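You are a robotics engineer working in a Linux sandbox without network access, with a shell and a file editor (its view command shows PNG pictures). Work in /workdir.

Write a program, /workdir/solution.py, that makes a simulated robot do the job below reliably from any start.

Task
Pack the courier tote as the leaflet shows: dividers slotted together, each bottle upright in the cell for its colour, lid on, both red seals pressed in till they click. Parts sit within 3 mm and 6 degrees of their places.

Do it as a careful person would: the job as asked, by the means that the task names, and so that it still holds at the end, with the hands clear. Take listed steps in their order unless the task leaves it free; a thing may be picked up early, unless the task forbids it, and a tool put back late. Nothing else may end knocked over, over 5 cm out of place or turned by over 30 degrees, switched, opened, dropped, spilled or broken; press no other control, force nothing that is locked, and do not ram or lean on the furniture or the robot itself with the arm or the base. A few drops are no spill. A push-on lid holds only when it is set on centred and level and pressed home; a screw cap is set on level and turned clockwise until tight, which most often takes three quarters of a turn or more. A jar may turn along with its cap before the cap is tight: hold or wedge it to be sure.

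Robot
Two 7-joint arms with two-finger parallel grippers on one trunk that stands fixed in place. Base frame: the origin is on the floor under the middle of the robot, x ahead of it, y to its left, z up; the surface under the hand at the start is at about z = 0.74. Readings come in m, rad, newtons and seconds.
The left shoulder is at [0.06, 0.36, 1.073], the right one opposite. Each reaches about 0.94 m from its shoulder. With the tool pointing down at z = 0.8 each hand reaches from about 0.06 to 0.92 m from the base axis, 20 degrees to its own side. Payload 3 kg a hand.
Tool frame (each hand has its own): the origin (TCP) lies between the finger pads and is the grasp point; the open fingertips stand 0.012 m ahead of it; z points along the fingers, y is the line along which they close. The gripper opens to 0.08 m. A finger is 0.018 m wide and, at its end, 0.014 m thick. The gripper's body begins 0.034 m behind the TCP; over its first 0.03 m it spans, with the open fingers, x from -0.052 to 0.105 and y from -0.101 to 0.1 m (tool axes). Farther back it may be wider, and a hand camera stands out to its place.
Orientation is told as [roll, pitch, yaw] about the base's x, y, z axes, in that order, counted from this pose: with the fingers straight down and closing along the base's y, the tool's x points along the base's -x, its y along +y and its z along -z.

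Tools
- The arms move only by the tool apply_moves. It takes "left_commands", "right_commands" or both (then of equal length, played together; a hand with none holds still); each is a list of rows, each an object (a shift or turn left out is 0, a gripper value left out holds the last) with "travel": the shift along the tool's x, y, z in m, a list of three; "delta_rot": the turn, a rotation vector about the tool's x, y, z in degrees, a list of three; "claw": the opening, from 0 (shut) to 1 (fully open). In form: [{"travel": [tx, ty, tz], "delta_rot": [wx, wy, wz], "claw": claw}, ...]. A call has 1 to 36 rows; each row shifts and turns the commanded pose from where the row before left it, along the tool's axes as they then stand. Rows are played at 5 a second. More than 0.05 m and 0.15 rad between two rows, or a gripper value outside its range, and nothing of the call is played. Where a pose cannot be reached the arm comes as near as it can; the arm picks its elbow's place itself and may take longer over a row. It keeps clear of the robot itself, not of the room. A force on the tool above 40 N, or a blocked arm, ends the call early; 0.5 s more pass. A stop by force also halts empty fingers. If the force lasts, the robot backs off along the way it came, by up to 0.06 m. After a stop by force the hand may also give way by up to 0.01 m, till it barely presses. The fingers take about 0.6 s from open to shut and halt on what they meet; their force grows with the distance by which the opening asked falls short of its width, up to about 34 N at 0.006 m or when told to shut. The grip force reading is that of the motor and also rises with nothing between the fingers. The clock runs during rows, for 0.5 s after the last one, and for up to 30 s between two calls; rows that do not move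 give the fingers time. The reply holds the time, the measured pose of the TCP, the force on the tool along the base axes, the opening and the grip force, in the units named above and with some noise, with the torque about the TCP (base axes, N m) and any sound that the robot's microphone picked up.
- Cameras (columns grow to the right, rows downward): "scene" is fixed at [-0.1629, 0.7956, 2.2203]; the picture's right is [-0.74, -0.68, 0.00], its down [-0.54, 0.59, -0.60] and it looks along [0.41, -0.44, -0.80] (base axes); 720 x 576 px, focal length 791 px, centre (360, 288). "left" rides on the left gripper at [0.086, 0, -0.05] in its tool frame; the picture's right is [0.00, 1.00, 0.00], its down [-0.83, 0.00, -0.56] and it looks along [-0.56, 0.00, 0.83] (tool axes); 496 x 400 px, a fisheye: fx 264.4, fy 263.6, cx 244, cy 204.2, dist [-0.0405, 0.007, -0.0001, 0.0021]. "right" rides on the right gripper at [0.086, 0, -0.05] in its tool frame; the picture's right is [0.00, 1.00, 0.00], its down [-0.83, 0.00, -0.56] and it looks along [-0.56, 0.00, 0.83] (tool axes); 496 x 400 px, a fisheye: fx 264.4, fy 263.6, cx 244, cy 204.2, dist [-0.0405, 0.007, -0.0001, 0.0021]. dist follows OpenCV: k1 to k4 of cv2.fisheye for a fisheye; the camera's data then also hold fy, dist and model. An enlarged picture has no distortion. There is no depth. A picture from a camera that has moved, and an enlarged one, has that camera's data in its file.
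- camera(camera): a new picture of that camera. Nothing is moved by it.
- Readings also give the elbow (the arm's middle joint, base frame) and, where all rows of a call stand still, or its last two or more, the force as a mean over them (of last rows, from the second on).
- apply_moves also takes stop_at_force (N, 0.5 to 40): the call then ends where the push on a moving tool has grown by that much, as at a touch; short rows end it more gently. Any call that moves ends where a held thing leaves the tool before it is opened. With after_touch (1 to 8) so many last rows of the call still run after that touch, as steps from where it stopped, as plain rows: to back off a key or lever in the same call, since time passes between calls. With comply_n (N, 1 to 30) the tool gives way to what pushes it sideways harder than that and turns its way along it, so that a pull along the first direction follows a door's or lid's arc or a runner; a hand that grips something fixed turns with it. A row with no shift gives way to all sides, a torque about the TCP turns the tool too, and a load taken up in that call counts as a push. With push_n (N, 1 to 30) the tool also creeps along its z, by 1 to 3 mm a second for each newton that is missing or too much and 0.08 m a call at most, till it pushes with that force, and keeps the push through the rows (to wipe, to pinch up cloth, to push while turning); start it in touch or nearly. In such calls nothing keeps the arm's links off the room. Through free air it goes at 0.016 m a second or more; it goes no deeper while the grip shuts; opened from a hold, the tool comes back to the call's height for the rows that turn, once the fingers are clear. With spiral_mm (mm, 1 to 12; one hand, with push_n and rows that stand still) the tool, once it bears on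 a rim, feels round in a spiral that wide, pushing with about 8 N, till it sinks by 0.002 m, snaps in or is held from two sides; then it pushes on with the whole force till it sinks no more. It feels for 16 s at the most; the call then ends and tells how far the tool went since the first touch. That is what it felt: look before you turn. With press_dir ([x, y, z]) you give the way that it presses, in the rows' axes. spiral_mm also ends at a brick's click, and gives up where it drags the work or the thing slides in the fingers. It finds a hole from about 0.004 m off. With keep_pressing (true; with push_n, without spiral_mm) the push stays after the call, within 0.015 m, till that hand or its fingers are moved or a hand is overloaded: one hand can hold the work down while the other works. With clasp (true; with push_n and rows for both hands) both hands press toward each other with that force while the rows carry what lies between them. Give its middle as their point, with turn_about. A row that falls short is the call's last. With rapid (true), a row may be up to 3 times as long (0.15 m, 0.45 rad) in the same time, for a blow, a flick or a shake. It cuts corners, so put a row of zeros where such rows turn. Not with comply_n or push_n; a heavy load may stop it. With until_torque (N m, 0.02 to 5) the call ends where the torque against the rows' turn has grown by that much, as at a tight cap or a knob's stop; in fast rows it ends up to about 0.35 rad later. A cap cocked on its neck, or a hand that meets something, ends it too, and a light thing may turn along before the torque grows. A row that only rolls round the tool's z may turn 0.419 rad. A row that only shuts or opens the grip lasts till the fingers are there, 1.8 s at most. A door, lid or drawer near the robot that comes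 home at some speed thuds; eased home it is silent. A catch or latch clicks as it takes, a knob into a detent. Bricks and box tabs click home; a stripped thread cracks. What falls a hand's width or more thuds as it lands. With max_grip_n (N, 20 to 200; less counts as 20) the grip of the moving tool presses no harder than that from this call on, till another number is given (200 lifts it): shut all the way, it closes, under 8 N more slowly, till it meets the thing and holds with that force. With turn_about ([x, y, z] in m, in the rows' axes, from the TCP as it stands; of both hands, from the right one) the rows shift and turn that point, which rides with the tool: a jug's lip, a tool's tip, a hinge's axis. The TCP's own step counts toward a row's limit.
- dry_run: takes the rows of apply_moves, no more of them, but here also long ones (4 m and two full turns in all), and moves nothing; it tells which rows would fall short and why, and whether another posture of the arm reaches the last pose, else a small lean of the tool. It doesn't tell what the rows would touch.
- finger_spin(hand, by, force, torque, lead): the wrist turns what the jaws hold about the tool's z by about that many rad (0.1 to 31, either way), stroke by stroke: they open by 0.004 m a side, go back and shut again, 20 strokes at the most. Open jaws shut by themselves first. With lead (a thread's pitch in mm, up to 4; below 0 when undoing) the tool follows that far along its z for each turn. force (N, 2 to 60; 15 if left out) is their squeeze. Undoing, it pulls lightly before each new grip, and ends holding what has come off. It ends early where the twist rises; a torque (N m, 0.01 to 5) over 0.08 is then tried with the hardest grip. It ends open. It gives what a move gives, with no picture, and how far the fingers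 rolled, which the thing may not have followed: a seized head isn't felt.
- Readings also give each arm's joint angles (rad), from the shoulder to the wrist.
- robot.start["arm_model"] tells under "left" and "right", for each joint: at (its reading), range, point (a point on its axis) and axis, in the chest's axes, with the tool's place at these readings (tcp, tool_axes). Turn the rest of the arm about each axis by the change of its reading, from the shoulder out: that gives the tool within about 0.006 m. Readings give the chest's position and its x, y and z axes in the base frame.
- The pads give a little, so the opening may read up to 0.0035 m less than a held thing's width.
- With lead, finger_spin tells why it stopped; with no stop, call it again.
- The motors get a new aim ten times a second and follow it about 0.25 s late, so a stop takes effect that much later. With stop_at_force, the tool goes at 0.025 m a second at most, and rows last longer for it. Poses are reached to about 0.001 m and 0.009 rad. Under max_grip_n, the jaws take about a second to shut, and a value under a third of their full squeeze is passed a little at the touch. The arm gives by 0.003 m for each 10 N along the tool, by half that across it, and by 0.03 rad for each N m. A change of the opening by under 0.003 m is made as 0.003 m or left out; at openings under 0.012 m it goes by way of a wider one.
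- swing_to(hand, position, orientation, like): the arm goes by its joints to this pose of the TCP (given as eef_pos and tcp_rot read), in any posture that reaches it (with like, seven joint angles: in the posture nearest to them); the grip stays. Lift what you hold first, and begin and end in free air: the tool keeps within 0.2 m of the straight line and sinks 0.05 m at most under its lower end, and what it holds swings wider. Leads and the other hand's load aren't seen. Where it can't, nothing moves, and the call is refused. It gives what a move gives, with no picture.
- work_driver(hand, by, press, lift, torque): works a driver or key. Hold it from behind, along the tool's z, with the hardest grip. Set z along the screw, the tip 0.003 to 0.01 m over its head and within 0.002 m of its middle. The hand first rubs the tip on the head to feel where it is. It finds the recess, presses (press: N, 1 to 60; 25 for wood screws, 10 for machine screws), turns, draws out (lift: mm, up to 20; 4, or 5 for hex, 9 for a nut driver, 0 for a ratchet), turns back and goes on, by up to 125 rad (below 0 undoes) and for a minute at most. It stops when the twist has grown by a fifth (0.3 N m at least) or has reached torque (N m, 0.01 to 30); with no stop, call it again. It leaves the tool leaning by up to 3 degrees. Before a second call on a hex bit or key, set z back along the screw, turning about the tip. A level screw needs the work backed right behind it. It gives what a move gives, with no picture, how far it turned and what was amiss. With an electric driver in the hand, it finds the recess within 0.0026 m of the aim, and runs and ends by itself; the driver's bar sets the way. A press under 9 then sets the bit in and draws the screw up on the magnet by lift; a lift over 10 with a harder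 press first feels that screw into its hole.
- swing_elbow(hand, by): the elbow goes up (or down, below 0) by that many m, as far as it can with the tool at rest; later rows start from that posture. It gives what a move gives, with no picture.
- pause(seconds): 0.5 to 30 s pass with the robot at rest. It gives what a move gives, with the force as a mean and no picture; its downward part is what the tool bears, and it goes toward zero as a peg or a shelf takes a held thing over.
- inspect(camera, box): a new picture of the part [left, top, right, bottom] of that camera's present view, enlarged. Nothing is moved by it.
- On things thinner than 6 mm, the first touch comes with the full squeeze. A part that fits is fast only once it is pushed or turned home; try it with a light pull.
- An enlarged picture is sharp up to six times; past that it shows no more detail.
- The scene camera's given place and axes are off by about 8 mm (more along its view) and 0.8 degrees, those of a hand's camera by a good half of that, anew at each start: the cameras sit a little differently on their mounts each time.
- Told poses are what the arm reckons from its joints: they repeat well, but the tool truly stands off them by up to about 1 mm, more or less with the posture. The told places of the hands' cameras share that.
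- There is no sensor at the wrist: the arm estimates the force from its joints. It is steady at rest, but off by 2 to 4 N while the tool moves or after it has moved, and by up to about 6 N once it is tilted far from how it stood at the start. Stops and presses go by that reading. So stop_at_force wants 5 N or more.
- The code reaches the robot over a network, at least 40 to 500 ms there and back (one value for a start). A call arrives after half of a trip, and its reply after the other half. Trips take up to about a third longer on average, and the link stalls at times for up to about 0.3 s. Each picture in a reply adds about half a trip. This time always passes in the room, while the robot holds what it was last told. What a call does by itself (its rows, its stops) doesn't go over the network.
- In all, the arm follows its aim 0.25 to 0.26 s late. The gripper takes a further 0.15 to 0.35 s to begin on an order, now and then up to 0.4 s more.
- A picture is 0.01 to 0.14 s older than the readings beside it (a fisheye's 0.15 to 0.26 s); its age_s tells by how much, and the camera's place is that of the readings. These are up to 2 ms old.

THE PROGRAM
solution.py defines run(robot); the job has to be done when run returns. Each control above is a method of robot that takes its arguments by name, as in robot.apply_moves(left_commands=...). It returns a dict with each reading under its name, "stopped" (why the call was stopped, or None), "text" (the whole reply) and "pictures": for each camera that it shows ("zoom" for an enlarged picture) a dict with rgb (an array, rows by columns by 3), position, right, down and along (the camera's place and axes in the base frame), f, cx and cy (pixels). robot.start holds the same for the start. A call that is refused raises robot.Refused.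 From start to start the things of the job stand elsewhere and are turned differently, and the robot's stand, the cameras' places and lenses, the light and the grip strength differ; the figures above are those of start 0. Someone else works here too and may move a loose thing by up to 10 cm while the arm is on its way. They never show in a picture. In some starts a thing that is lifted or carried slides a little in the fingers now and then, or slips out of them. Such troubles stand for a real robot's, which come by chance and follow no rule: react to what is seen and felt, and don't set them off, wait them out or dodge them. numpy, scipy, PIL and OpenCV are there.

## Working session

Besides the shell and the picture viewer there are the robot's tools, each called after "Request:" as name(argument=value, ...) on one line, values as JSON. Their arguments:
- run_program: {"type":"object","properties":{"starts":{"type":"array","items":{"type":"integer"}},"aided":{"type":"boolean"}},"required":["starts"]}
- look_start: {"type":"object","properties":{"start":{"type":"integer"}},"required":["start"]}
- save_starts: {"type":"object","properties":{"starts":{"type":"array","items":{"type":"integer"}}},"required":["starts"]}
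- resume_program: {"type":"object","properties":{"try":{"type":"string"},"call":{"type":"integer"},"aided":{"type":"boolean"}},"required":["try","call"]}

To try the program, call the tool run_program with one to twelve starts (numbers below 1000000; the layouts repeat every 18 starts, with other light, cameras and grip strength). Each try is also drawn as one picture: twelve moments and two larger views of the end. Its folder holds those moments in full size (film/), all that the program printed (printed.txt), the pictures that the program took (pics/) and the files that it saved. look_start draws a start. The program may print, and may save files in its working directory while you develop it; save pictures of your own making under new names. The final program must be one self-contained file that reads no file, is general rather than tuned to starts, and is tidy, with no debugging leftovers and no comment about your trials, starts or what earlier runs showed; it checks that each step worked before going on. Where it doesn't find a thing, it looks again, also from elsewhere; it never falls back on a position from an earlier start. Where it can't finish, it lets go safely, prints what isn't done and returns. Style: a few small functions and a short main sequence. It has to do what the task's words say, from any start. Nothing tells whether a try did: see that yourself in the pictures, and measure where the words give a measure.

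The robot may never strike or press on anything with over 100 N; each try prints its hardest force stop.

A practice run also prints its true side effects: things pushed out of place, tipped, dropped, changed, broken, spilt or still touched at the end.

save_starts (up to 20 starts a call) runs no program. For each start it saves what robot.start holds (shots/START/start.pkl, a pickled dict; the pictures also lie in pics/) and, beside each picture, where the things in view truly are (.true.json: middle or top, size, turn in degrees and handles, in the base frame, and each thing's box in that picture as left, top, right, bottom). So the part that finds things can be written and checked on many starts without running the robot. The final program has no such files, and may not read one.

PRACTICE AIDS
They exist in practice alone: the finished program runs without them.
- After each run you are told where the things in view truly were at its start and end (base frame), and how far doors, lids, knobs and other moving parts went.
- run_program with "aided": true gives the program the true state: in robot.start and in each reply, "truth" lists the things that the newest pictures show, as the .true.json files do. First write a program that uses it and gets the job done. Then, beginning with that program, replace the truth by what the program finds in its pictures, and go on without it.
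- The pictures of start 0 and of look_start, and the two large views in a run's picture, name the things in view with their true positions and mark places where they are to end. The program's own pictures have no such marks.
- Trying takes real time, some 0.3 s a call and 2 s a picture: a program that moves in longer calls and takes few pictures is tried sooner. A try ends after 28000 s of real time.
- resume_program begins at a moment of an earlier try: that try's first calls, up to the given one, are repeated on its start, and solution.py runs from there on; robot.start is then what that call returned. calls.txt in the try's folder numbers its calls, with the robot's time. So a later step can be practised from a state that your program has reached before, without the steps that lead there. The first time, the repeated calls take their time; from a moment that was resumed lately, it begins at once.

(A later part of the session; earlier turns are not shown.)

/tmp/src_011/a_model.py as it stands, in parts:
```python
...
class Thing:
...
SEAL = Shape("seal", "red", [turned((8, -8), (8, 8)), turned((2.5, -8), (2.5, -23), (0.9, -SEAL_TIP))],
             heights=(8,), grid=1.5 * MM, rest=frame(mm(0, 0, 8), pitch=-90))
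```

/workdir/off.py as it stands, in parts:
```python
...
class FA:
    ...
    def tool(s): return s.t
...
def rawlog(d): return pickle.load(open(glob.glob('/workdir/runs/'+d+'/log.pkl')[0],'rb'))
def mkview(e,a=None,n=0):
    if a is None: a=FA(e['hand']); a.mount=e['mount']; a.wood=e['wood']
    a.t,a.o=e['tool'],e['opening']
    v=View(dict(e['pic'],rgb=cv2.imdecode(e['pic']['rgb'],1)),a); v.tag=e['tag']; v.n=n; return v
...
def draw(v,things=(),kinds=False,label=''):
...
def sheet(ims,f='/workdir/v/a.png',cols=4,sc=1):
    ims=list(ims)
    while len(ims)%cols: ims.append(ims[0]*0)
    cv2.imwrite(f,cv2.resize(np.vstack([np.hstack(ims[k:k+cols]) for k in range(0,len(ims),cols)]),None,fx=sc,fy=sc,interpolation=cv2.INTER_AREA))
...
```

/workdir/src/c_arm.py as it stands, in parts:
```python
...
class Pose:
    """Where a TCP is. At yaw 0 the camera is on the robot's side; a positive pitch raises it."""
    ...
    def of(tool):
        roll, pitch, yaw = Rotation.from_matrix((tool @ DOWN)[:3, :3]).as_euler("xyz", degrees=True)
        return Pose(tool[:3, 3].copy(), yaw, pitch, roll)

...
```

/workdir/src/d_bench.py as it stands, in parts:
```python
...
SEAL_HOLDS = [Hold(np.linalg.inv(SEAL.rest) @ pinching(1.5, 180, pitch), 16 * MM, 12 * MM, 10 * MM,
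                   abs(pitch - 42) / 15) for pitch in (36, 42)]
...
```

Request:
run_program(starts=[30,29,20,24,37,44,36,40,45,49,50,51], aided=true)

```text
start 30: the program ran to its end; ended at 1500 s after 894 calls; force stops 0; side effects: tote seal is still touched; picture: runs/014_start30/film.png
truly, at the start (base frame, m): courier tote middle [0.678, 0.151, 0.789], turned -93.0 degrees; long divider middle [0.76, 0.413, 0.775], turned -98.0 degrees; short divider middle [0.629, 0.431, 0.775], turned -98.0 degrees; short divider middle [0.673, 0.425, 0.775], turned -98.0 degrees; short divider middle [0.716, 0.419, 0.775], turned -98.0 degrees; green bottle middle [0.574, -0.303, 0.783], turned -168.0 degrees; green bottle middle [0.769, -0.139, 0.783], turned 84.0 degrees; orange bottle middle [0.435, -0.115, 0.783], turned -79.0 degrees; orange bottle middle [0.542, 0.213, 0.783], turned 117.0 degrees; purple bottle middle [0.57, -0.16, 0.783], turned -135.0 degrees; purple bottle middle [0.849, -0.178, 0.783], turned 54.0 degrees; pink bottle middle [0.624, -0.082, 0.783], turned 120.0 degrees; pink bottle middle [0.543, 0.065, 0.783], turned 78.0 degrees; tote lid middle [0.817, 0.114, 0.753], turned -91.0 degrees; red seal middle [0.462, 0.254, 0.748], turned -113.0 degrees; red seal middle [0.495, 0.325, 0.748], turned -174.0 degrees
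truly, at the end (base frame, m): courier tote middle [0.678, 0.152, 0.789], turned -93.0 degrees; tote lid middle [0.677, 0.153, 0.845], turned 87.0 degrees; red seal middle [0.684, 0.265, 0.839], turned 86.0 degrees; red seal middle [0.396, 0.6, 1.026], turned 168.0 degrees; guide spool middle [0.61, -0.71, 0.766], turned -90.0 degrees; scanner battery middle [0.51, 0.8, 0.746], turned -87.0 degrees; unwinder base middle [0.66, -0.55, 0.795], turned -90.0 degrees; scanner battery middle [0.598, 0.8, 0.746], turned -90.0 degrees; green bush middle [0.6, -0.39, 0.746], turned -90.0 degrees; narrow label roll middle [0.72, -0.73, 0.76], turned -90.0 degrees
Starting this step over: the seal did not go in.
Starting this step over: the seal did not go in.
Starting this step over: the seal did not go in.
Starting this step over: the right camera can't get close enough.
Starting this step over: the seal did not go in.
Starting this step over: the right arm did not get to its place.
Starting this step over: the seal did not go in.
Starting this step over: the left arm did not get to its place.
Not done: seal
sim 1499 s, cpu 63 s, 892 calls, 254 views

start 29: the program ran to its end; ended at 904 s after 618 calls; force stops 0; side effects: none; picture: runs/014_start29/film.png
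truly, at the start (base frame, m): courier tote middle [0.424, -0.002, 0.789], turned -30.0 degrees; long divider middle [0.672, 0.25, 0.775], turned -90.0 degrees; short divider middle [0.54, 0.25, 0.775], turned -90.0 degrees; short divider middle [0.584, 0.25, 0.775], turned -90.0 degrees; short divider middle [0.628, 0.25, 0.775], turned -90.0 degrees; green bottle middle [0.568, -0.193, 0.783], turned 48.0 degrees; green bottle middle [0.61, -0.416, 0.783], turned -7.0 degrees; orange bottle middle [0.629, 0.002, 0.783], turned 92.0 degrees; orange bottle middle [0.775, -0.359, 0.783], turned 165.0 degrees; purple bottle middle [0.761, -0.2, 0.783], turned -129.0 degrees; purple bottle middle [0.673, -0.278, 0.783], turned 63.0 degrees; pink bottle middle [0.401, -0.178, 0.783], turned -98.0 degrees; pink bottle middle [0.489, -0.329, 0.783], turned -44.0 degrees; tote lid middle [0.755, -0.03, 0.753], turned -90.0 degrees; red seal middle [0.704, 0.373, 0.748], turned -109.0 degrees; red seal middle [0.449, 0.196, 0.748], turned 91.0 degrees
truly, at the end (base frame, m): courier tote middle [0.425, -0.003, 0.789], turned -30.0 degrees; tote lid middle [0.425, -0.003, 0.845], turned -30.0 degrees; red seal middle [0.523, -0.059, 0.839], turned -147.0 degrees; red seal middle [0.327, 0.053, 0.839], turned 151.0 degrees; green bush middle [0.55, -0.54, 0.746], turned -90.0 degrees; unwinder base middle [0.61, -0.7, 0.795], turned -90.0 degrees; grey platter middle [0.66, -0.51, 0.754], turned -90.0 degrees; guide spool middle [0.56, -0.86, 0.766], turned -90.0 degrees
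Starting this step over: the seal is not where it was.
The tote is packed and sealed.
sim 904 s, cpu 49 s, 618 calls, 136 views

start 20: the program ran to its end; ended at 1963 s after 1128 calls; force stops 0; side effects: none; picture: runs/014_start20/film.png
truly, at the start (base frame, m): courier tote middle [0.686, 0.077, 0.789], turned 89.0 degrees; long divider middle [0.749, 0.402, 0.775], turned -105.0 degrees; short divider middle [0.622, 0.437, 0.775], turned -105.0 degrees; short divider middle [0.665, 0.426, 0.775], turned -105.0 degrees; short divider middle [0.707, 0.414, 0.775], turned -105.0 degrees; green bottle middle [0.521, 0.029, 0.783], turned -79.0 degrees; green bottle middle [0.649, -0.159, 0.783], turned -69.0 degrees; orange bottle middle [0.548, 0.113, 0.783], turned -112.0 degrees; orange bottle middle [0.662, 0.258, 0.783], turned -56.0 degrees; purple bottle middle [0.83, -0.122, 0.783], turned 3.0 degrees; purple bottle middle [0.813, -0.207, 0.783], turned 17.0 degrees; pink bottle middle [0.471, -0.111, 0.783], turned -18.0 degrees; pink bottle middle [0.562, -0.041, 0.783], turned -151.0 degrees; tote lid middle [0.853, 0.102, 0.753], turned -74.0 degrees; red seal middle [0.87, 0.481, 0.748], turned 29.0 degrees; red seal middle [0.886, 0.323, 0.748], turned 88.0 degrees
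truly, at the end (base frame, m): courier tote middle [0.689, 0.077, 0.789], turned 89.0 degrees; tote lid middle [0.689, 0.078, 0.845], turned 89.0 degrees; red seal middle [0.691, 0.19, 0.839], turned 120.0 degrees; red seal middle [0.444, 0.019, 0.748], turned 86.0 degrees; scanner battery middle [0.56, 0.8, 0.746], turned -87.0 degrees; guide spool middle [0.66, -0.71, 0.766], turned -90.0 degrees; unwinder base middle [0.71, -0.55, 0.795], turned -90.0 degrees; scanner battery middle [0.648, 0.8, 0.746], turned -90.0 degrees; green bush middle [0.65, -0.39, 0.746], turned -90.0 degrees; slotted block middle [0.681, 0.4, 0.753], turned -105.0 degrees
Starting this step over: the seal did not go in.
Starting this step over: the seal did not go in.
Starting this step over: the seal did not go in.
Starting this step over: the seal did not go in.
Starting this step over: the seal did not go in.
Starting this step over: the seal did not go in.
Starting this step over: the seal did not go in.
Starting this step over: the seal did not go in.
Not done: seal
sim 1963 s, cpu 85 s, 1128 calls, 332 views

start 24: the program ran to its end; ended at 841 s after 520 calls; force stops 0; side effects: none; picture: runs/014_start24/film.png
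truly, at the start (base frame, m): courier tote middle [0.571, 0.037, 0.789], turned -89.0 degrees; long divider middle [0.741, 0.295, 0.775], turned -90.0 degrees; short divider middle [0.609, 0.295, 0.775], turned -90.0 degrees; short divider middle [0.653, 0.295, 0.775], turned -90.0 degrees; short divider middle [0.697, 0.295, 0.775], turned -90.0 degrees; green bottle middle [0.676, -0.178, 0.783], turned 113.0 degrees; green bottle middle [0.801, -0.319, 0.783], turned 128.0 degrees; orange bottle middle [0.678, -0.268, 0.783], turned -176.0 degrees; orange bottle middle [0.69, 0.04, 0.783], turned 91.0 degrees; purple bottle middle [0.45, -0.257, 0.783], turned 5.0 degrees; purple bottle middle [0.802, -0.184, 0.783], turned -74.0 degrees; pink bottle middle [0.599, -0.362, 0.783], turned -10.0 degrees; pink bottle middle [0.689, 0.11, 0.783], turned 177.0 degrees; tote lid middle [0.805, 0.02, 0.753], turned -90.0 degrees; red seal middle [0.479, 0.232, 0.748], turned -56.0 degrees; red seal middle [0.548, 0.303, 0.748], turned -128.0 degrees
truly, at the end (base frame, m): courier tote middle [0.571, 0.038, 0.789], turned -89.0 degrees; long divider middle [0.571, 0.038, 0.774], turned -89.0 degrees; short divider middle [0.571, 0.088, 0.774], turned 1.0 degrees; short divider middle [0.571, 0.038, 0.774], turned 1.0 degrees; short divider middle [0.572, -0.012, 0.774], turned 1.0 degrees; green bottle middle [0.676, -0.178, 0.783], turned 113.0 degrees; green bottle middle [0.801, -0.319, 0.783], turned 128.0 degrees; orange bottle middle [0.678, -0.268, 0.783], turned -176.0 degrees; orange bottle middle [0.681, 0.098, 0.759], turned -149.0 degrees; purple bottle middle [0.595, 0.062, 0.787], turned 142.0 degrees; purple bottle middle [0.802, -0.184, 0.783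], turned -74.0 degrees; pink bottle middle [0.599, -0.362, 0.783], turned -10.0 degrees; pink bottle middle [0.594, 0.113, 0.787], turned 163.0 degrees; tote lid middle [0.805, 0.02, 0.753], turned -90.0 degrees; red seal middle [0.479, 0.232, 0.748], turned -56.0 degrees; red seal middle [0.548, 0.303, 0.748], turned -128.0 degrees
Starting this step over: the part slipped out of the fingers.
Starting this step over: no hand can bring the orange bottle to its place.
Starting this step over: no hand can bring the orange bottle to its place.
Starting this step over: no hand can bring the orange bottle to its place.
Starting this step over: no hand can bring the orange bottle to its place.
Starting this step over: no hand can bring the orange bottle to its place.
Starting this step over: no hand can bring the orange bottle to its place.
Starting this step over: no hand can bring the orange bottle to its place.
Not done: orange bottle, green bottle, green bottle, orange bottle, purple bottle, pink bottle, lid, seal, seal
sim 841 s, cpu 178 s, 520 calls, 191 views

start 37: the program ran to its end; ended at 1371 s after 1013 calls; force stops 0; side effects: none; picture: runs/014_start37/film.png
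truly, at the start (base frame, m): courier tote middle [0.608, -0.04, 0.789], turned 103.0 degrees; long divider middle [0.583, 0.222, 0.775], turned -105.0 degrees; short divider middle [0.455, 0.257, 0.775], turned -105.0 degrees; short divider middle [0.498, 0.245, 0.775], turned -105.0 degrees; short divider middle [0.54, 0.234, 0.775], turned -105.0 degrees; green bottle middle [0.817, -0.34, 0.783], turned 121.0 degrees; green bottle middle [0.783, -0.242, 0.783], turned 61.0 degrees; orange bottle middle [0.518, -0.375, 0.783], turned -8.0 degrees; orange bottle middle [0.602, -0.232, 0.783], turned 149.0 degrees; purple bottle middle [0.417, -0.283, 0.783], turned 61.0 degrees; purple bottle middle [0.439, 0.022, 0.783], turned 94.0 degrees; pink bottle middle [0.697, -0.253, 0.783], turned -97.0 degrees; pink bottle middle [0.349, -0.083, 0.783], turned -97.0 degrees; tote lid middle [0.755, -0.03, 0.753], turned -90.0 degrees; red seal middle [0.714, 0.333, 0.748], turned 172.0 degrees; red seal middle [0.745, 0.159, 0.748], turned -84.0 degrees
truly, at the end (base frame, m): courier tote middle [0.611, -0.04, 0.789], turned 104.0 degrees; tote lid middle [0.612, -0.04, 0.845], turned 104.0 degrees; red seal middle [0.555, 0.135, 0.748], turned -79.0 degrees; red seal middle [0.585, 0.07, 0.839], turned 137.0 degrees; scanner battery middle [0.548, 0.65, 0.746], turned -90.0 degrees; green bush middle [0.55, -0.54, 0.746], turned -90.0 degrees; unwinder base middle [0.61, -0.7, 0.795], turned -90.0 degrees; scanner battery middle [0.65, 0.685, 0.746], turned -91.0 degrees; grey platter middle [0.66, -0.51, 0.754], turned -90.0 degrees; guide spool middle [0.56, -0.86, 0.766], turned -90.0 degrees
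Starting this step over: the part slipped out of the fingers.
Starting this step over: the part slipped out of the fingers.
Starting this step over: the seal is not in its hole.
Starting this step over: no hand can bring the seal to its place.
Starting this step over: no hand can bring the seal to its place.
Starting this step over: no hand can bring the seal to its place.
Starting this step over: no hand can bring the seal to its place.
Starting this step over: no hand can bring the seal to its place.
Starting this step over: no hand can bring the seal to its place.
Starting this step over: no hand can bring the seal to its place.
Starting this step over: no hand can bring the seal to its place.
Not done: seal
sim 1371 s, cpu 134 s, 1013 calls, 343 views

start 44: the program ran to its end; ended at 785 s after 509 calls; force stops 0; side effects: none; picture: runs/014_start44/film.png
truly, at the start (base frame, m): courier tote middle [0.509, -0.095, 0.789], turned -17.0 degrees; long divider middle [0.697, 0.299, 0.775], turned -95.0 degrees; short divider middle [0.566, 0.31, 0.775], turned -95.0 degrees; short divider middle [0.609, 0.306, 0.775], turned -95.0 degrees; short divider middle [0.653, 0.302, 0.775], turned -95.0 degrees; green bottle middle [0.627, -0.332, 0.783], turned -142.0 degrees; green bottle middle [0.666, -0.253, 0.783], turned 164.0 degrees; orange bottle middle [0.506, -0.399, 0.783], turned 86.0 degrees; orange bottle middle [0.502, -0.266, 0.783], turned 160.0 degrees; purple bottle middle [0.851, -0.276, 0.783], turned -24.0 degrees; purple bottle middle [0.741, -0.322, 0.783], turned -155.0 degrees; pink bottle middle [0.611, -0.418, 0.783], turned 142.0 degrees; pink bottle middle [0.663, 0.046, 0.783], turned 22.0 degrees;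 tote lid middle [0.801, -0.039, 0.753], turned -74.0 degrees; red seal middle [0.559, 0.14, 0.748], turned -119.0 degrees; red seal middle [0.652, 0.124, 0.748], turned 6.0 degrees
truly, at the end (base frame, m): courier tote middle [0.508, -0.095, 0.789], turned -16.0 degrees; long divider middle [0.509, -0.096, 0.774], turned -16.0 degrees; short divider middle [0.46, -0.081, 0.774], turned -106.0 degrees; short divider middle [0.508, -0.096, 0.774], turned -106.0 degrees; short divider middle [0.556, -0.109, 0.774], turned -106.0 degrees; green bottle middle [0.627, -0.332, 0.783], turned -142.0 degrees; green bottle middle [0.666, -0.253, 0.783], turned 164.0 degrees; orange bottle middle [0.533, -0.395, 0.759], turned 19.0 degrees; orange bottle middle [0.502, -0.266, 0.783], turned 160.0 degrees; purple bottle middle [0.851, -0.276, 0.783], turned -24.0 degrees; purple bottle middle [0.491, -0.064, 0.787], turned -81.0 degrees; pink bottle middle [0.611, -0.418, 0.783], turned 142.0 degrees; pink bottle middle [0.444, -0.051, 0.787], turned 81.0 degrees; tote lid middle [0.801, -0.039, 0.753], turned -74.0 degrees; red seal middle [0.559, 0.14, 0.748], turned -119.0 degrees; red seal middle [0.652, 0.124, 0.748], turned 6.0 degrees
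Starting this step over: the part slipped out of the fingers.
Starting this step over: no hand can bring the orange bottle to its place.
Starting this step over: no hand can bring the orange bottle to its place.
Starting this step over: no hand can bring the orange bottle to its place.
Starting this step over: no hand can bring the orange bottle to its place.
Starting this step over: no hand can bring the orange bottle to its place.
Starting this step over: no hand can bring the orange bottle to its place.
Starting this step over: the left arm did not get to its place.
Not done: orange bottle, green bottle, green bottle, orange bottle, purple bottle, pink bottle, lid, seal, seal
sim 785 s, cpu 145 s, 509 calls, 178 views

start 36: the program ran to its end; ended at 1363 s after 825 calls; force stops 0; side effects: none; picture: runs/014_start36/film.png
truly, at the start (base frame, m): courier tote middle [0.504, 0.058, 0.789], turned 124.0 degrees; long divider middle [0.7, 0.357, 0.775], turned -91.0 degrees; short divider middle [0.568, 0.359, 0.775], turned -91.0 degrees; short divider middle [0.612, 0.359, 0.775], turned -91.0 degrees; short divider middle [0.656, 0.358, 0.775], turned -91.0 degrees; green bottle middle [0.761, -0.162, 0.783], turned -43.0 degrees; green bottle middle [0.687, -0.119, 0.783], turned 79.0 degrees; orange bottle middle [0.46, -0.136, 0.783], turned 110.0 degrees; orange bottle middle [0.611, -0.15, 0.783], turned 118.0 degrees; purple bottle middle [0.537, -0.293, 0.783], turned 177.0 degrees; purple bottle middle [0.681, -0.051, 0.783], turned 117.0 degrees; pink bottle middle [0.645, -0.224, 0.783], turned 145.0 degrees; pink bottle middle [0.538, -0.195, 0.783], turned 147.0 degrees; tote lid middle [0.755, 0.12, 0.753],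 turned -90.0 degrees; red seal middle [0.742, 0.415, 0.748], turned -89.0 degrees; red seal middle [0.482, 0.365, 0.748], turned 134.0 degrees
truly, at the end (base frame, m): courier tote middle [0.503, 0.055, 0.789], turned 124.0 degrees; tote lid middle [0.504, 0.055, 0.845], turned -56.0 degrees; red seal middle [0.44, 0.148, 0.839], turned 35.0 degrees; red seal middle [0.567, -0.038, 0.839], turned 109.0 degrees; guide spool middle [0.56, -0.71, 0.766], turned -90.0 degrees; unwinder base middle [0.61, -0.55, 0.795], turned -90.0 degrees; green bush middle [0.55, -0.39, 0.746], turned -90.0 degrees; narrow label roll middle [0.67, -0.73, 0.76], turned -90.0 degrees; red brake ring middle [0.73, -0.6, 0.745], turned -90.0 degrees; slotted block middle [0.633, 0.338, 0.753], turned -91.0 degrees
Starting this step over: the seal did not go in.
Starting this step over: the seal did not go in.
Starting this step over: the seal is not in its hole.
The tote is packed and sealed.
sim 1363 s, cpu 66 s, 823 calls, 200 views

start 40: the program ran to its end; ended at 2202 s after 1285 calls; force stops 0; side effects: none; picture: runs/014_start40/film.png
truly, at the start (base frame, m): courier tote middle [0.535, -0.002, 0.789], turned 69.0 degrees; long divider middle [0.741, 0.245, 0.775], turned -90.0 degrees; short divider middle [0.609, 0.245, 0.775], turned -90.0 degrees; short divider middle [0.653, 0.245, 0.775], turned -90.0 degrees; short divider middle [0.697, 0.245, 0.775], turned -90.0 degrees; green bottle middle [0.722, -0.17, 0.783], turned -106.0 degrees; green bottle middle [0.788, -0.332, 0.783], turned 65.0 degrees; orange bottle middle [0.553, -0.352, 0.783], turned -172.0 degrees; orange bottle middle [0.775, -0.266, 0.783], turned -120.0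 degrees; purple bottle middle [0.546, -0.445, 0.783], turned -22.0 degrees; purple bottle middle [0.594, -0.274, 0.783], turned -172.0 degrees; pink bottle middle [0.675, -0.399, 0.783], turned -44.0 degrees; pink bottle middle [0.603, -0.189, 0.783], turned -82.0 degrees; tote lid middle [0.826, -0.029, 0.753], turned -87.0 degrees; red seal middle [0.676, 0.346, 0.748], turned -40.0 degrees; red seal middle [0.68, -0.052, 0.748], turned 5.0 degrees
truly, at the end (base frame, m): courier tote middle [0.536, -0.001, 0.789], turned 68.0 degrees; tote lid middle [0.536, 0.0, 0.845], turned -112.0 degrees; red seal middle [0.676, 0.346, 0.748], turned -40.0 degrees; red seal middle [0.519, -0.273, 0.748], turned 95.0 degrees; green bush middle [0.6, -0.54, 0.746], turned -90.0 degrees; unwinder base middle [0.66, -0.7, 0.795], turned -90.0 degrees; guide spool middle [0.61, -0.86, 0.766], turned -90.0 degrees; grey platter middle [0.71, -0.51, 0.754], turned -90.0 degrees
Starting this step over: the part slipped out of the fingers.
Starting this step over: the part slipped out of the fingers.
Starting this step over: the part slipped out of the fingers.
Starting this step over: the part slipped out of the fingers.
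Starting this step over: the seal did not go in.
Starting this step over: the seal did not go in.
Starting this step over: the right arm did not get to its place.
Starting this step over: the right arm did not get to its place.
Starting this step over: the right arm did not get to its place.
Starting this step over: the right arm did not get to its place.
Starting this step over: the right arm did not get to its place.
Starting this step over: the seal did not go in.
Not done: seal, seal
sim 2202 s, cpu 136 s, 1284 calls, 383 views

start 45: the program ran to its end; ended at 999 s after 565 calls; force stops 0; side effects: none; picture: runs/014_start45/film.png
truly, at the start (base frame, m): courier tote middle [0.618, 0.031, 0.789], turned -90.0 degrees; long divider middle [0.58, 0.343, 0.775], turned -53.0 degrees; short divider middle [0.475, 0.264, 0.775], turned -53.0 degrees; short divider middle [0.51, 0.29, 0.775], turned -53.0 degrees; short divider middle [0.545, 0.317, 0.775], turned -53.0 degrees; green bottle middle [0.784, -0.296, 0.783], turned 158.0 degrees; green bottle middle [0.625, -0.208, 0.783], turned 33.0 degrees; orange bottle middle [0.48, -0.024, 0.783], turned 0.0 degrees; orange bottle middle [0.561, -0.284, 0.783], turned 49.0 degrees; purple bottle middle [0.613, -0.359, 0.783], turned -37.0 degrees; purple bottle middle [0.656, -0.28, 0.783], turned -176.0 degrees; pink bottle middle [0.536, -0.156, 0.783], turned 167.0 degrees; pink bottle middle [0.709, -0.21, 0.783], turned 171.0 degrees; tote lid middle [0.757, 0.056, 0.753], turned -89.0 degrees; red seal middle [0.529, 0.109, 0.748], turned -143.0 degrees; red seal middle [0.781, 0.269, 0.748], turned 63.0 degrees
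truly, at the end (base frame, m): courier tote middle [0.617, 0.028, 0.789], turned -90.0 degrees; tote lid middle [0.617, 0.027, 0.845], turned 90.0 degrees; red seal middle [0.618, -0.085, 0.839], turned 156.0 degrees; red seal middle [0.616, 0.141, 0.839], turned 92.0 degrees; green bush middle [0.55, -0.49, 0.746], turned -90.0 degrees; unwinder base middle [0.61, -0.65, 0.795], turned -90.0 degrees; guide spool middle [0.56, -0.81, 0.766], turned -90.0 degrees; grey platter middle [0.66, -0.46, 0.754], turned -90.0 degrees; slotted block middle [0.539, 0.287, 0.753], turned -53.0 degrees
The tote is packed and sealed.
sim 999 s, cpu 31 s, 565 calls, 116 views

start 49: the program ran to its end; ended at 970 s after 612 calls; force stops 0; side effects: none; picture: runs/014_start49/film.png
truly, at the start (base frame, m): courier tote middle [0.67, 0.102, 0.789], turned -89.0 degrees; long divider middle [0.639, 0.356, 0.775], turned -96.0 degrees; short divider middle [0.508, 0.369, 0.775], turned -96.0 degrees; short divider middle [0.552, 0.365, 0.775], turned -96.0 degrees; short divider middle [0.596, 0.361, 0.775], turned -96.0 degrees; green bottle middle [0.422, -0.025, 0.783], turned 127.0 degrees; green bottle middle [0.458, -0.286, 0.783], turned 123.0 degrees; orange bottle middle [0.531, 0.045, 0.783], turned -12.0 degrees; orange bottle middle [0.58, -0.297, 0.783], turned -170.0 degrees; purple bottle middle [0.821, -0.15, 0.783], turned -56.0 degrees; purple bottle middle [0.677, -0.248, 0.783], turned -121.0 degrees; pink bottle middle [0.675, -0.145, 0.783], turned 99.0 degrees; pink bottle middle [0.493, -0.09, 0.783], turned -14.0 degrees; tote lid middle [0.806, 0.126, 0.753], turned -83.0 degrees; red seal middle [0.578, 0.18, 0.748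], turned -152.0 degrees; red seal middle [0.587, 0.511, 0.748], turned -158.0 degrees
truly, at the end (base frame, m): courier tote middle [0.677, 0.102, 0.789], turned -89.0 degrees; tote lid middle [0.678, 0.102, 0.845], turned 91.0 degrees; red seal middle [0.675, 0.215, 0.839], turned 92.0 degrees; red seal middle [0.68, -0.011, 0.839], turned -157.0 degrees; guide spool middle [0.61, -0.71, 0.766], turned -90.0 degrees; unwinder base middle [0.66, -0.55, 0.795], turned -90.0 degrees; green bush middle [0.6, -0.39, 0.746], turned -90.0 degrees; slotted block middle [0.575, 0.343, 0.753], turned -96.0 degrees; narrow label roll middle [0.72, -0.73, 0.76], turned -90.0 degrees
Starting this step over: the seal is not where it was.
The tote is packed and sealed.
sim 970 s, cpu 43 s, 612 calls, 140 views

start 50: the program ran to its end; ended at 1024 s after 572 calls; force stops 0; side effects: none; picture: runs/014_start50/film.png
truly, at the start (base frame, m): courier tote middle [0.701, 0.058, 0.789], turned -96.0 degrees; long divider middle [0.774, 0.319, 0.775], turned -109.0 degrees; short divider middle [0.65, 0.362, 0.775], turned -109.0 degrees; short divider middle [0.691, 0.348, 0.775], turned -109.0 degrees; short divider middle [0.733, 0.333, 0.775], turned -109.0 degrees; green bottle middle [0.71, -0.15, 0.783], turned 26.0 degrees; green bottle middle [0.793, -0.326, 0.783], turned 92.0 degrees; orange bottle middle [0.528, -0.245, 0.783], turned 146.0 degrees; orange bottle middle [0.57, -0.025, 0.783], turned 140.0 degrees; purple bottle middle [0.79, -0.132, 0.783], turned -24.0 degrees; purple bottle middle [0.795, -0.227, 0.783], turned -175.0 degrees; pink bottle middle [0.631, -0.13, 0.783], turned -79.0 degrees; pink bottle middle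 [0.607, -0.23, 0.783], turned -171.0 degrees; tote lid middle [0.853, 0.053, 0.753], turned -96.0 degrees; red seal middle [0.854, 0.292, 0.748], turned -132.0 degrees; red seal middle [0.6, 0.141, 0.748], turned 85.0 degrees
truly, at the end (base frame, m): courier tote middle [0.703, 0.06, 0.789], turned -96.0 degrees; tote lid middle [0.703, 0.061, 0.845], turned -96.0 degrees; red seal middle [0.714, 0.172, 0.839], turned 62.0 degrees; red seal middle [0.691, -0.052, 0.839], turned -179.0 degrees; scanner battery middle [0.648, 0.7, 0.746], turned -90.0 degrees; green bush middle [0.65, -0.49, 0.746], turned -90.0 degrees; unwinder base middle [0.71, -0.65, 0.795], turned -90.0 degrees; guide spool middle [0.66, -0.81, 0.766], turned -90.0 degrees
The tote is packed and sealed.
sim 1024 s, cpu 33 s, 572 calls, 115 views

start 51: the program ran to its end; ended at 745 s after 475 calls; force stops 0; side effects: none; picture: runs/014_start51/film.png
truly, at the start (base frame, m): courier tote middle [0.63, 0.055, 0.789], turned -91.0 degrees; long divider middle [0.712, 0.39, 0.775], turned -82.0 degrees; short divider middle [0.581, 0.372, 0.775], turned -82.0 degrees; short divider middle [0.625, 0.378, 0.775], turned -82.0 degrees; short divider middle [0.669, 0.384, 0.775], turned -82.0 degrees; green bottle middle [0.735, -0.09, 0.783], turned -79.0 degrees; green bottle middle [0.488, -0.207, 0.783], turned -136.0 degrees; orange bottle middle [0.416, -0.068, 0.783], turned -135.0 degrees; orange bottle middle [0.506, 0.126, 0.783], turned -169.0 degrees; purple bottle middle [0.611, -0.212, 0.783], turned -153.0 degrees; purple bottle middle [0.7, -0.181, 0.783], turned -116.0 degrees; pink bottle middle [0.67, -0.292, 0.783], turned -32.0 degrees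; pink bottle middle [0.578, -0.31, 0.783], turned 34.0 degrees; tote lid middle [0.753, 0.107, 0.753], turned -89.0 degrees; red seal middle [0.45, 0.174, 0.748], turned -35.0 degrees; red seal middle [0.474, 0.076, 0.748], turned 4.0 degrees
truly, at the end (base frame, m): courier tote middle [0.63, 0.055, 0.789], turned -91.0 degrees; long divider middle [0.63, 0.055, 0.774], turned -91.0 degrees; short divider middle [0.632, 0.105, 0.774], turned -1.0 degrees; short divider middle [0.63, 0.055, 0.774], turned -2.0 degrees; short divider middle [0.63, 0.005, 0.774], turned -1.0 degrees; green bottle middle [0.735, -0.09, 0.783], turned -79.0 degrees; green bottle middle [0.488, -0.207, 0.783], turned -136.0 degrees; orange bottle middle [0.416, -0.068, 0.783], turned -135.0 degrees; orange bottle middle [0.506, 0.126, 0.783], turned -169.0 degrees; purple bottle middle [0.611, -0.212, 0.783], turned -153.0 degrees; purple bottle middle [0.703, -0.174, 0.783], turned -118.0 degrees; pink bottle middle [0.655, -0.237, 0.759], turned -1.0 degrees; pink bottle middle [0.578, -0.31, 0.783], turned 34.0 degrees; tote lid middle [0.753, 0.107, 0.753], turned -89.0 degrees; red seal middle [0.45, 0.174, 0.748], turned -35.0 degrees; red seal middle [0.474, 0.076, 0.748], turned 4.0 degrees
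Starting this step over: the part slipped out of the fingers.
Starting this step over: the pink bottle is not where it was.
Starting this step over: no hand can bring the pink bottle to its place.
Starting this step over: no hand can bring the pink bottle to its place.
Starting this step over: no hand can bring the pink bottle to its place.
Starting this step over: no hand can bring the pink bottle to its place.
Starting this step over: no hand can bring the pink bottle to its place.
Starting this step over: no hand can bring the pink bottle to its place.
Not done: pink bottle, purple bottle, orange bottle, green bottle, green bottle, orange bottle, purple bottle, pink bottle, lid, seal, seal
sim 745 s, cpu 159 s, 475 calls, 190 views
```

```bash
cd /workdir && for s in 30 20 36 40; do echo "## $s"; grep -A4 "brought.*red seal" runs/014_start$s/trace.txt | grep -B1 -A3 "measure.*seal.*88.\..\]\|measure.* seal \[[-0-9., ]*, 89" | grep -v "^--\|call \|plan" | cut -c1-175 | sed 's/TRUE red seal/T/; s/ z \[.*//' | head -16; done
```

```text
## 30
 818.1 brought #96 [683.6, 272.6, 898.7] y-93.1 p-48.1 r0.0 w 14.4 expect [683.1, 263.5, 886.6] top 904.6 T [683.0, 264.0, 886.0] yaw 86.0 tilt 1
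 818.1 measure #97 seal [682.6, 263.2, 896.1] yaw -93.11 moved [-0.5, -0.3, -0.4] 0.00 seen 0.87 T [683.0, 264.0, 886.0] yaw 86.0 tilt 1
 818.1 slide [ 0.1 -0.   0.5]
 825.1 lowered off [-0.4, -0.3, -0.4] [-0.41, -0.01, -0.0] F [1.8, -2.5, 1.6]
 833.7 measure #98 lid [676.7, 151.5, 832.0] yaw 87.03 moved [-0.4, 0.1, 0.0] 0.23 seen 0.97 TRUE tote lid [677.0, 152.0, 845.0] yaw 87.0 tilt 0
 893.0 brought #104 [663.4, 37.1, 897.5] y26.7 p-48.4 r0.6 w 14.4 expect [670.9, 40.9, 885.7] top 903.7 T [671.0, 41.0, 885.0] yaw -153.0 tilt 1
 893.0 measure #105 seal [684.1, 48.2, 899.6] yaw 78.77 moved [13.2, 7.3, 3.9] 0.00 seen 0.56 T [671.0, 41.0, 885.0] yaw -153.0 tilt 1
 893.0 slide [-12.9   0.    8.6]
 899.1 lowered off [0.6, 0.3, 16.2] [0.39, -0.3, -0.11] F [-0.9, 0.3, 0.6]
1020.6 brought #133 [665.7, 32.8, 899.0] y56.8 p-47.3 r0.3 w 14.6 expect [670.1, 39.6, 886.5] top 904.6 T [670.0, 39.0, 886.0] yaw -132.0 tilt 1
1020.6 measure #134 seal [676.5, 49.7, 899.7] yaw -153.37 moved [6.4, 10.2, 3.2] 0.00 seen 0.66 T [670.0, 39.0, 886.0] yaw -132.0 tilt 1
1020.6 slide [-10.5   0.    6.7]
1026.8 lowered off [-0.4, -0.2, 15.5] [0.46, -0.41, -0.52] F [0.3, -0.1, 2.0]
1138.8 brought #159 [671.4, 31.1, 899.2] y87.2 p-48.0 r0.0 w 14.6 expect [671.8, 40.0, 886.9] top 904.9 T [672.0, 39.0, 885.0] yaw -103.0 tilt 1
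1138.8 measure #160 seal [672.1, 52.6, 899.0] yaw -92.80 moved [0.2, 12.6, 2.1] 0.00 seen 0.62 T [672.0, 39.0, 885.0] yaw -103.0 tilt 1
1138.8 slide [-10.    0.    7.9]
## 20
 916.9 brought #101 [692.1, 198.3, 898.9] y-91.6 p-47.9 r0.3 w 14.8 expect [691.9, 189.9, 886.7] top 904.7 T [692.0, 192.0, 887.0] yaw 119.0 tilt 1
 916.9 measure #102 seal [692.3, 191.7, 897.0] yaw 26.70 moved [0.4, 1.8, 0.3] 0.00 seen 0.87 T [692.0, 192.0, 887.0] yaw 119.0 tilt 1
 916.9 slide [ 1.   0.  -1.6]
 924.8 lowered off [-0.2, 0.3, -0.3] [-0.53, 0.22, 0.29] F [0.9, -4.0, 0.7]
 933.8 measure #103 lid [689.1, 77.6, 832.0] yaw 88.92 moved [0.1, -0.1, 0.0] 0.00 seen 0.97 TRUE tote lid [689.0, 77.0, 845.0] yaw 89.0 tilt 0
1030.5 brought #113 [679.6, -35.2, 898.2] y-1.6 p-53.9 r0.5 w 14.8 expect [687.5, -35.4, 886.5] top 904.5 T [687.0, -35.0, 884.0] yaw 154.0 tilt 1
1030.5 measure #114 seal [700.4, -34.8, 899.9] yaw 86.43 moved [12.9, 0.6, 3.5] 0.00 seen 0.52 T [687.0, -35.0, 884.0] yaw 154.0 tilt 1
1030.5 slide [-10.3   0.    8.3]
1035.6 lowered off [0.0, 0.4, 18.4] [0.08, -0.18, 0.11] F [0.8, -0.6, 3.2]
1161.1 brought #142 [679.4, -40.3, 899.9] y29.0 p-54.4 r-0.1 w 14.8 expect [687.0, -36.1, 887.6] top 905.6 T [687.0, -36.0, 887.0] yaw -179.0 tilt 1
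1161.1 measure #143 seal [706.4, -24.9, 907.3] yaw 13.40 moved [19.4, 11.1, 9.7] 0.00 seen 0.61 T [687.0, -36.0, 887.0] yaw -179.0 tilt 1
1161.1 slide [-20.9   0.   12.5]
1166.7 lowered off [0.5, 0.3, 21.9] [0.52, 0.05, -0.52] F [2.8, -0.4, 3.5]
1290.3 brought #174 [680.8, -39.6, 899.4] y29.2 p-53.8 r-0.2 w 14.8 expect [688.1, -35.6, 887.1] top 905.1 T [688.0, -35.0, 887.0] yaw -178.0 tilt 1
1290.3 measure #175 seal [708.8, -23.2, 907.7] yaw -55.80 moved [20.7, 12.4, 10.6] 0.00 seen 0.68 T [688.0, -35.0, 887.0] yaw -178.0 tilt 1
1290.3 slide [-22.8   0.   13.2]
## 36
 823.0 brought #102 [434.2, 142.7, 899.9] y49.2 p-48.0 r0.0 w 14.8 expect [439.7, 149.1, 887.5] top 905.5 T [439.0, 149.0, 885.0] yaw -123.0 tilt 1
 823.0 measure #103 seal [448.6, 157.6, 899.3] yaw -130.78 moved [8.9, 8.5, 1.8] 0.00 seen 0.74 T [439.0, 149.0, 885.0] yaw -123.0 tilt 1
 823.0 slide [-9.5 -0.   8. ]
 828.9 lowered off [-0.2, 0.8, 16.0] [0.37, -0.59, -0.52] F [0.6, 1.4, 1.5]
 946.0 brought #129 [431.9, 146.7, 899.5] y19.4 p-48.4 r-0.2 w 14.8 expect [440.2, 149.6, 886.6] top 904.6 T [439.0, 149.0, 886.0] yaw -153.0 tilt 1
 946.0 measure #130 seal [456.9, 154.1, 902.0] yaw -104.78 moved [16.7, 4.5, 5.4] 0.00 seen 0.71 T [439.0, 149.0, 886.0] yaw -153.0 tilt 1
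 946.0 slide [-15.5  -0.    9.3]
 950.7 lowered off [-0.8, 0.7, 17.9] [-0.82, 0.1, 0.52] F [0.6, 0.2, 1.9]
1064.5 brought #154 [430.6, 152.0, 899.2] y-11.0 p-48.2 r0.1 w 14.8 expect [439.3, 150.3, 886.7] top 904.7 T [439.0, 150.0, 884.0] yaw 178.0 tilt 1
1064.5 measure #155 seal [455.6, 145.9, 899.2] yaw 132.29 moved [16.3, -4.4, 2.5] 0.00 seen 0.60 T [439.0, 150.0, 884.0] yaw 178.0 tilt 1
1064.5 slide [-13.1  -0.   10.8]
1071.7 lowered off [-0.5, 0.2, -0.3] [0.41, -0.13, -0.52] F [-0.2, 1.2, 1.9]
1079.6 measure #156 lid [503.6, 55.0, 832.0] yaw 124.22 moved [1.1, -1.3, 0.0] 0.11 seen 1.00 TRUE tote lid [503.0, 55.0, 845.0] yaw -56.0 tilt 0
1202.6 brought #185 [444.9, 154.7, 898.2] y-130.9 p-48.4 r0.3 w 14.8 expect [439.6, 148.5, 885.9] top 904.0 T [440.0, 149.0, 885.0] yaw 36.0 tilt 1
1202.6 measure #186 seal [439.1, 148.1, 895.3] yaw -98.22 moved [-0.5, -0.4, -0.6] 0.00 seen 0.84 T [440.0, 149.0, 885.0] yaw 36.0 tilt 1
1202.6 slide [ 0.  -0.   0.9]
## 40
1239.4 brought #204 [582.4, 99.5, 899.5] y143.3 p-48.3 r0.1 w 14.6 expect [575.7, 104.5, 887.6] top 905.6 T [576.0, 104.0, 886.0] yaw -27.0 tilt 1
1239.4 measure #205 seal [567.7, 111.6, 899.6] yaw 166.01 moved [-8.1, 7.1, 2.0] 0.00 seen 0.75 T [576.0, 104.0, 886.0] yaw -27.0 tilt 1
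1239.4 slide [-8.6 -0.   6.7]
1245.6 lowered off [0.7, -0.2, 15.7] [-0.1, -0.01, -0.29] F [-0.4, -0.2, 1.9]
1365.7 brought #229 [569.0, 103.5, 898.6] y8.0 p-47.7 r-0.1 w 14.6 expect [577.4, 104.7, 886.8] top 904.8 T [577.0, 105.0, 885.0] yaw -162.0 tilt 1
1365.7 measure #230 seal [596.2, 108.4, 901.0] yaw -146.41 moved [18.8, 3.8, 4.2] 0.00 seen 0.59 T [577.0, 105.0, 885.0] yaw -162.0 tilt 1
1365.7 slide [-16.    0.   11.3]
1370.6 lowered off [0.5, 0.4, 17.8] [-0.04, -0.58, 0.29] F [-0.3, 0.8, 0.3]
2168.2 brought #378 [582.0, 112.2, 898.5] y-111.4 p-47.7 r-0.3 w 14.6 expect [579.1, 104.9, 886.4] top 904.4 T [580.0, 106.0, 886.0] yaw 78.0 tilt 1
2168.2 measure #379 seal [579.7, 106.1, 896.3] yaw 162.01 moved [0.6, 1.3, -0.1] 0.00 seen 0.86 T [580.0, 106.0, 886.0] yaw 78.0 tilt 1
2168.2 slide [ 1.  0. -1.]
2175.0 lowered off [0.4, 0.4, 8.9] [-0.06, -0.07, 0.17] F [-1.5, 0.2, 0.9]
```

```bash
cd /workdir && cat > t25.py <<'EOF'
from off import *
ims=[];k=[]
for run,n in (('014_start30',97),('014_start30',105),('014_start20',143),('014_start36',103)):
    v=mkview(rawlog(run)[n],n=n)
    hold=min(SEAL_HOLDS,key=lambda h:abs(Pose.of(SEAL.rest@h.tool).pitch-90-Pose.of(v.tool).pitch))
    t=Thing(SEAL,v.tool@np.linalg.inv(hold.tool))
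    ims.append(cv2.resize(draw(v,[t]),(496,496))); k.append(cv2.resize(draw(v,kinds=True),(496,496))); print(v.level.shape, v.lens['f'])
sheet(ims+k,sc=0.7)
EOF
python3 t25.py
```

```text
(496, 496) 817.2
(496, 496) 809.8
(496, 496) 806.5
(496, 496) 811.8
```

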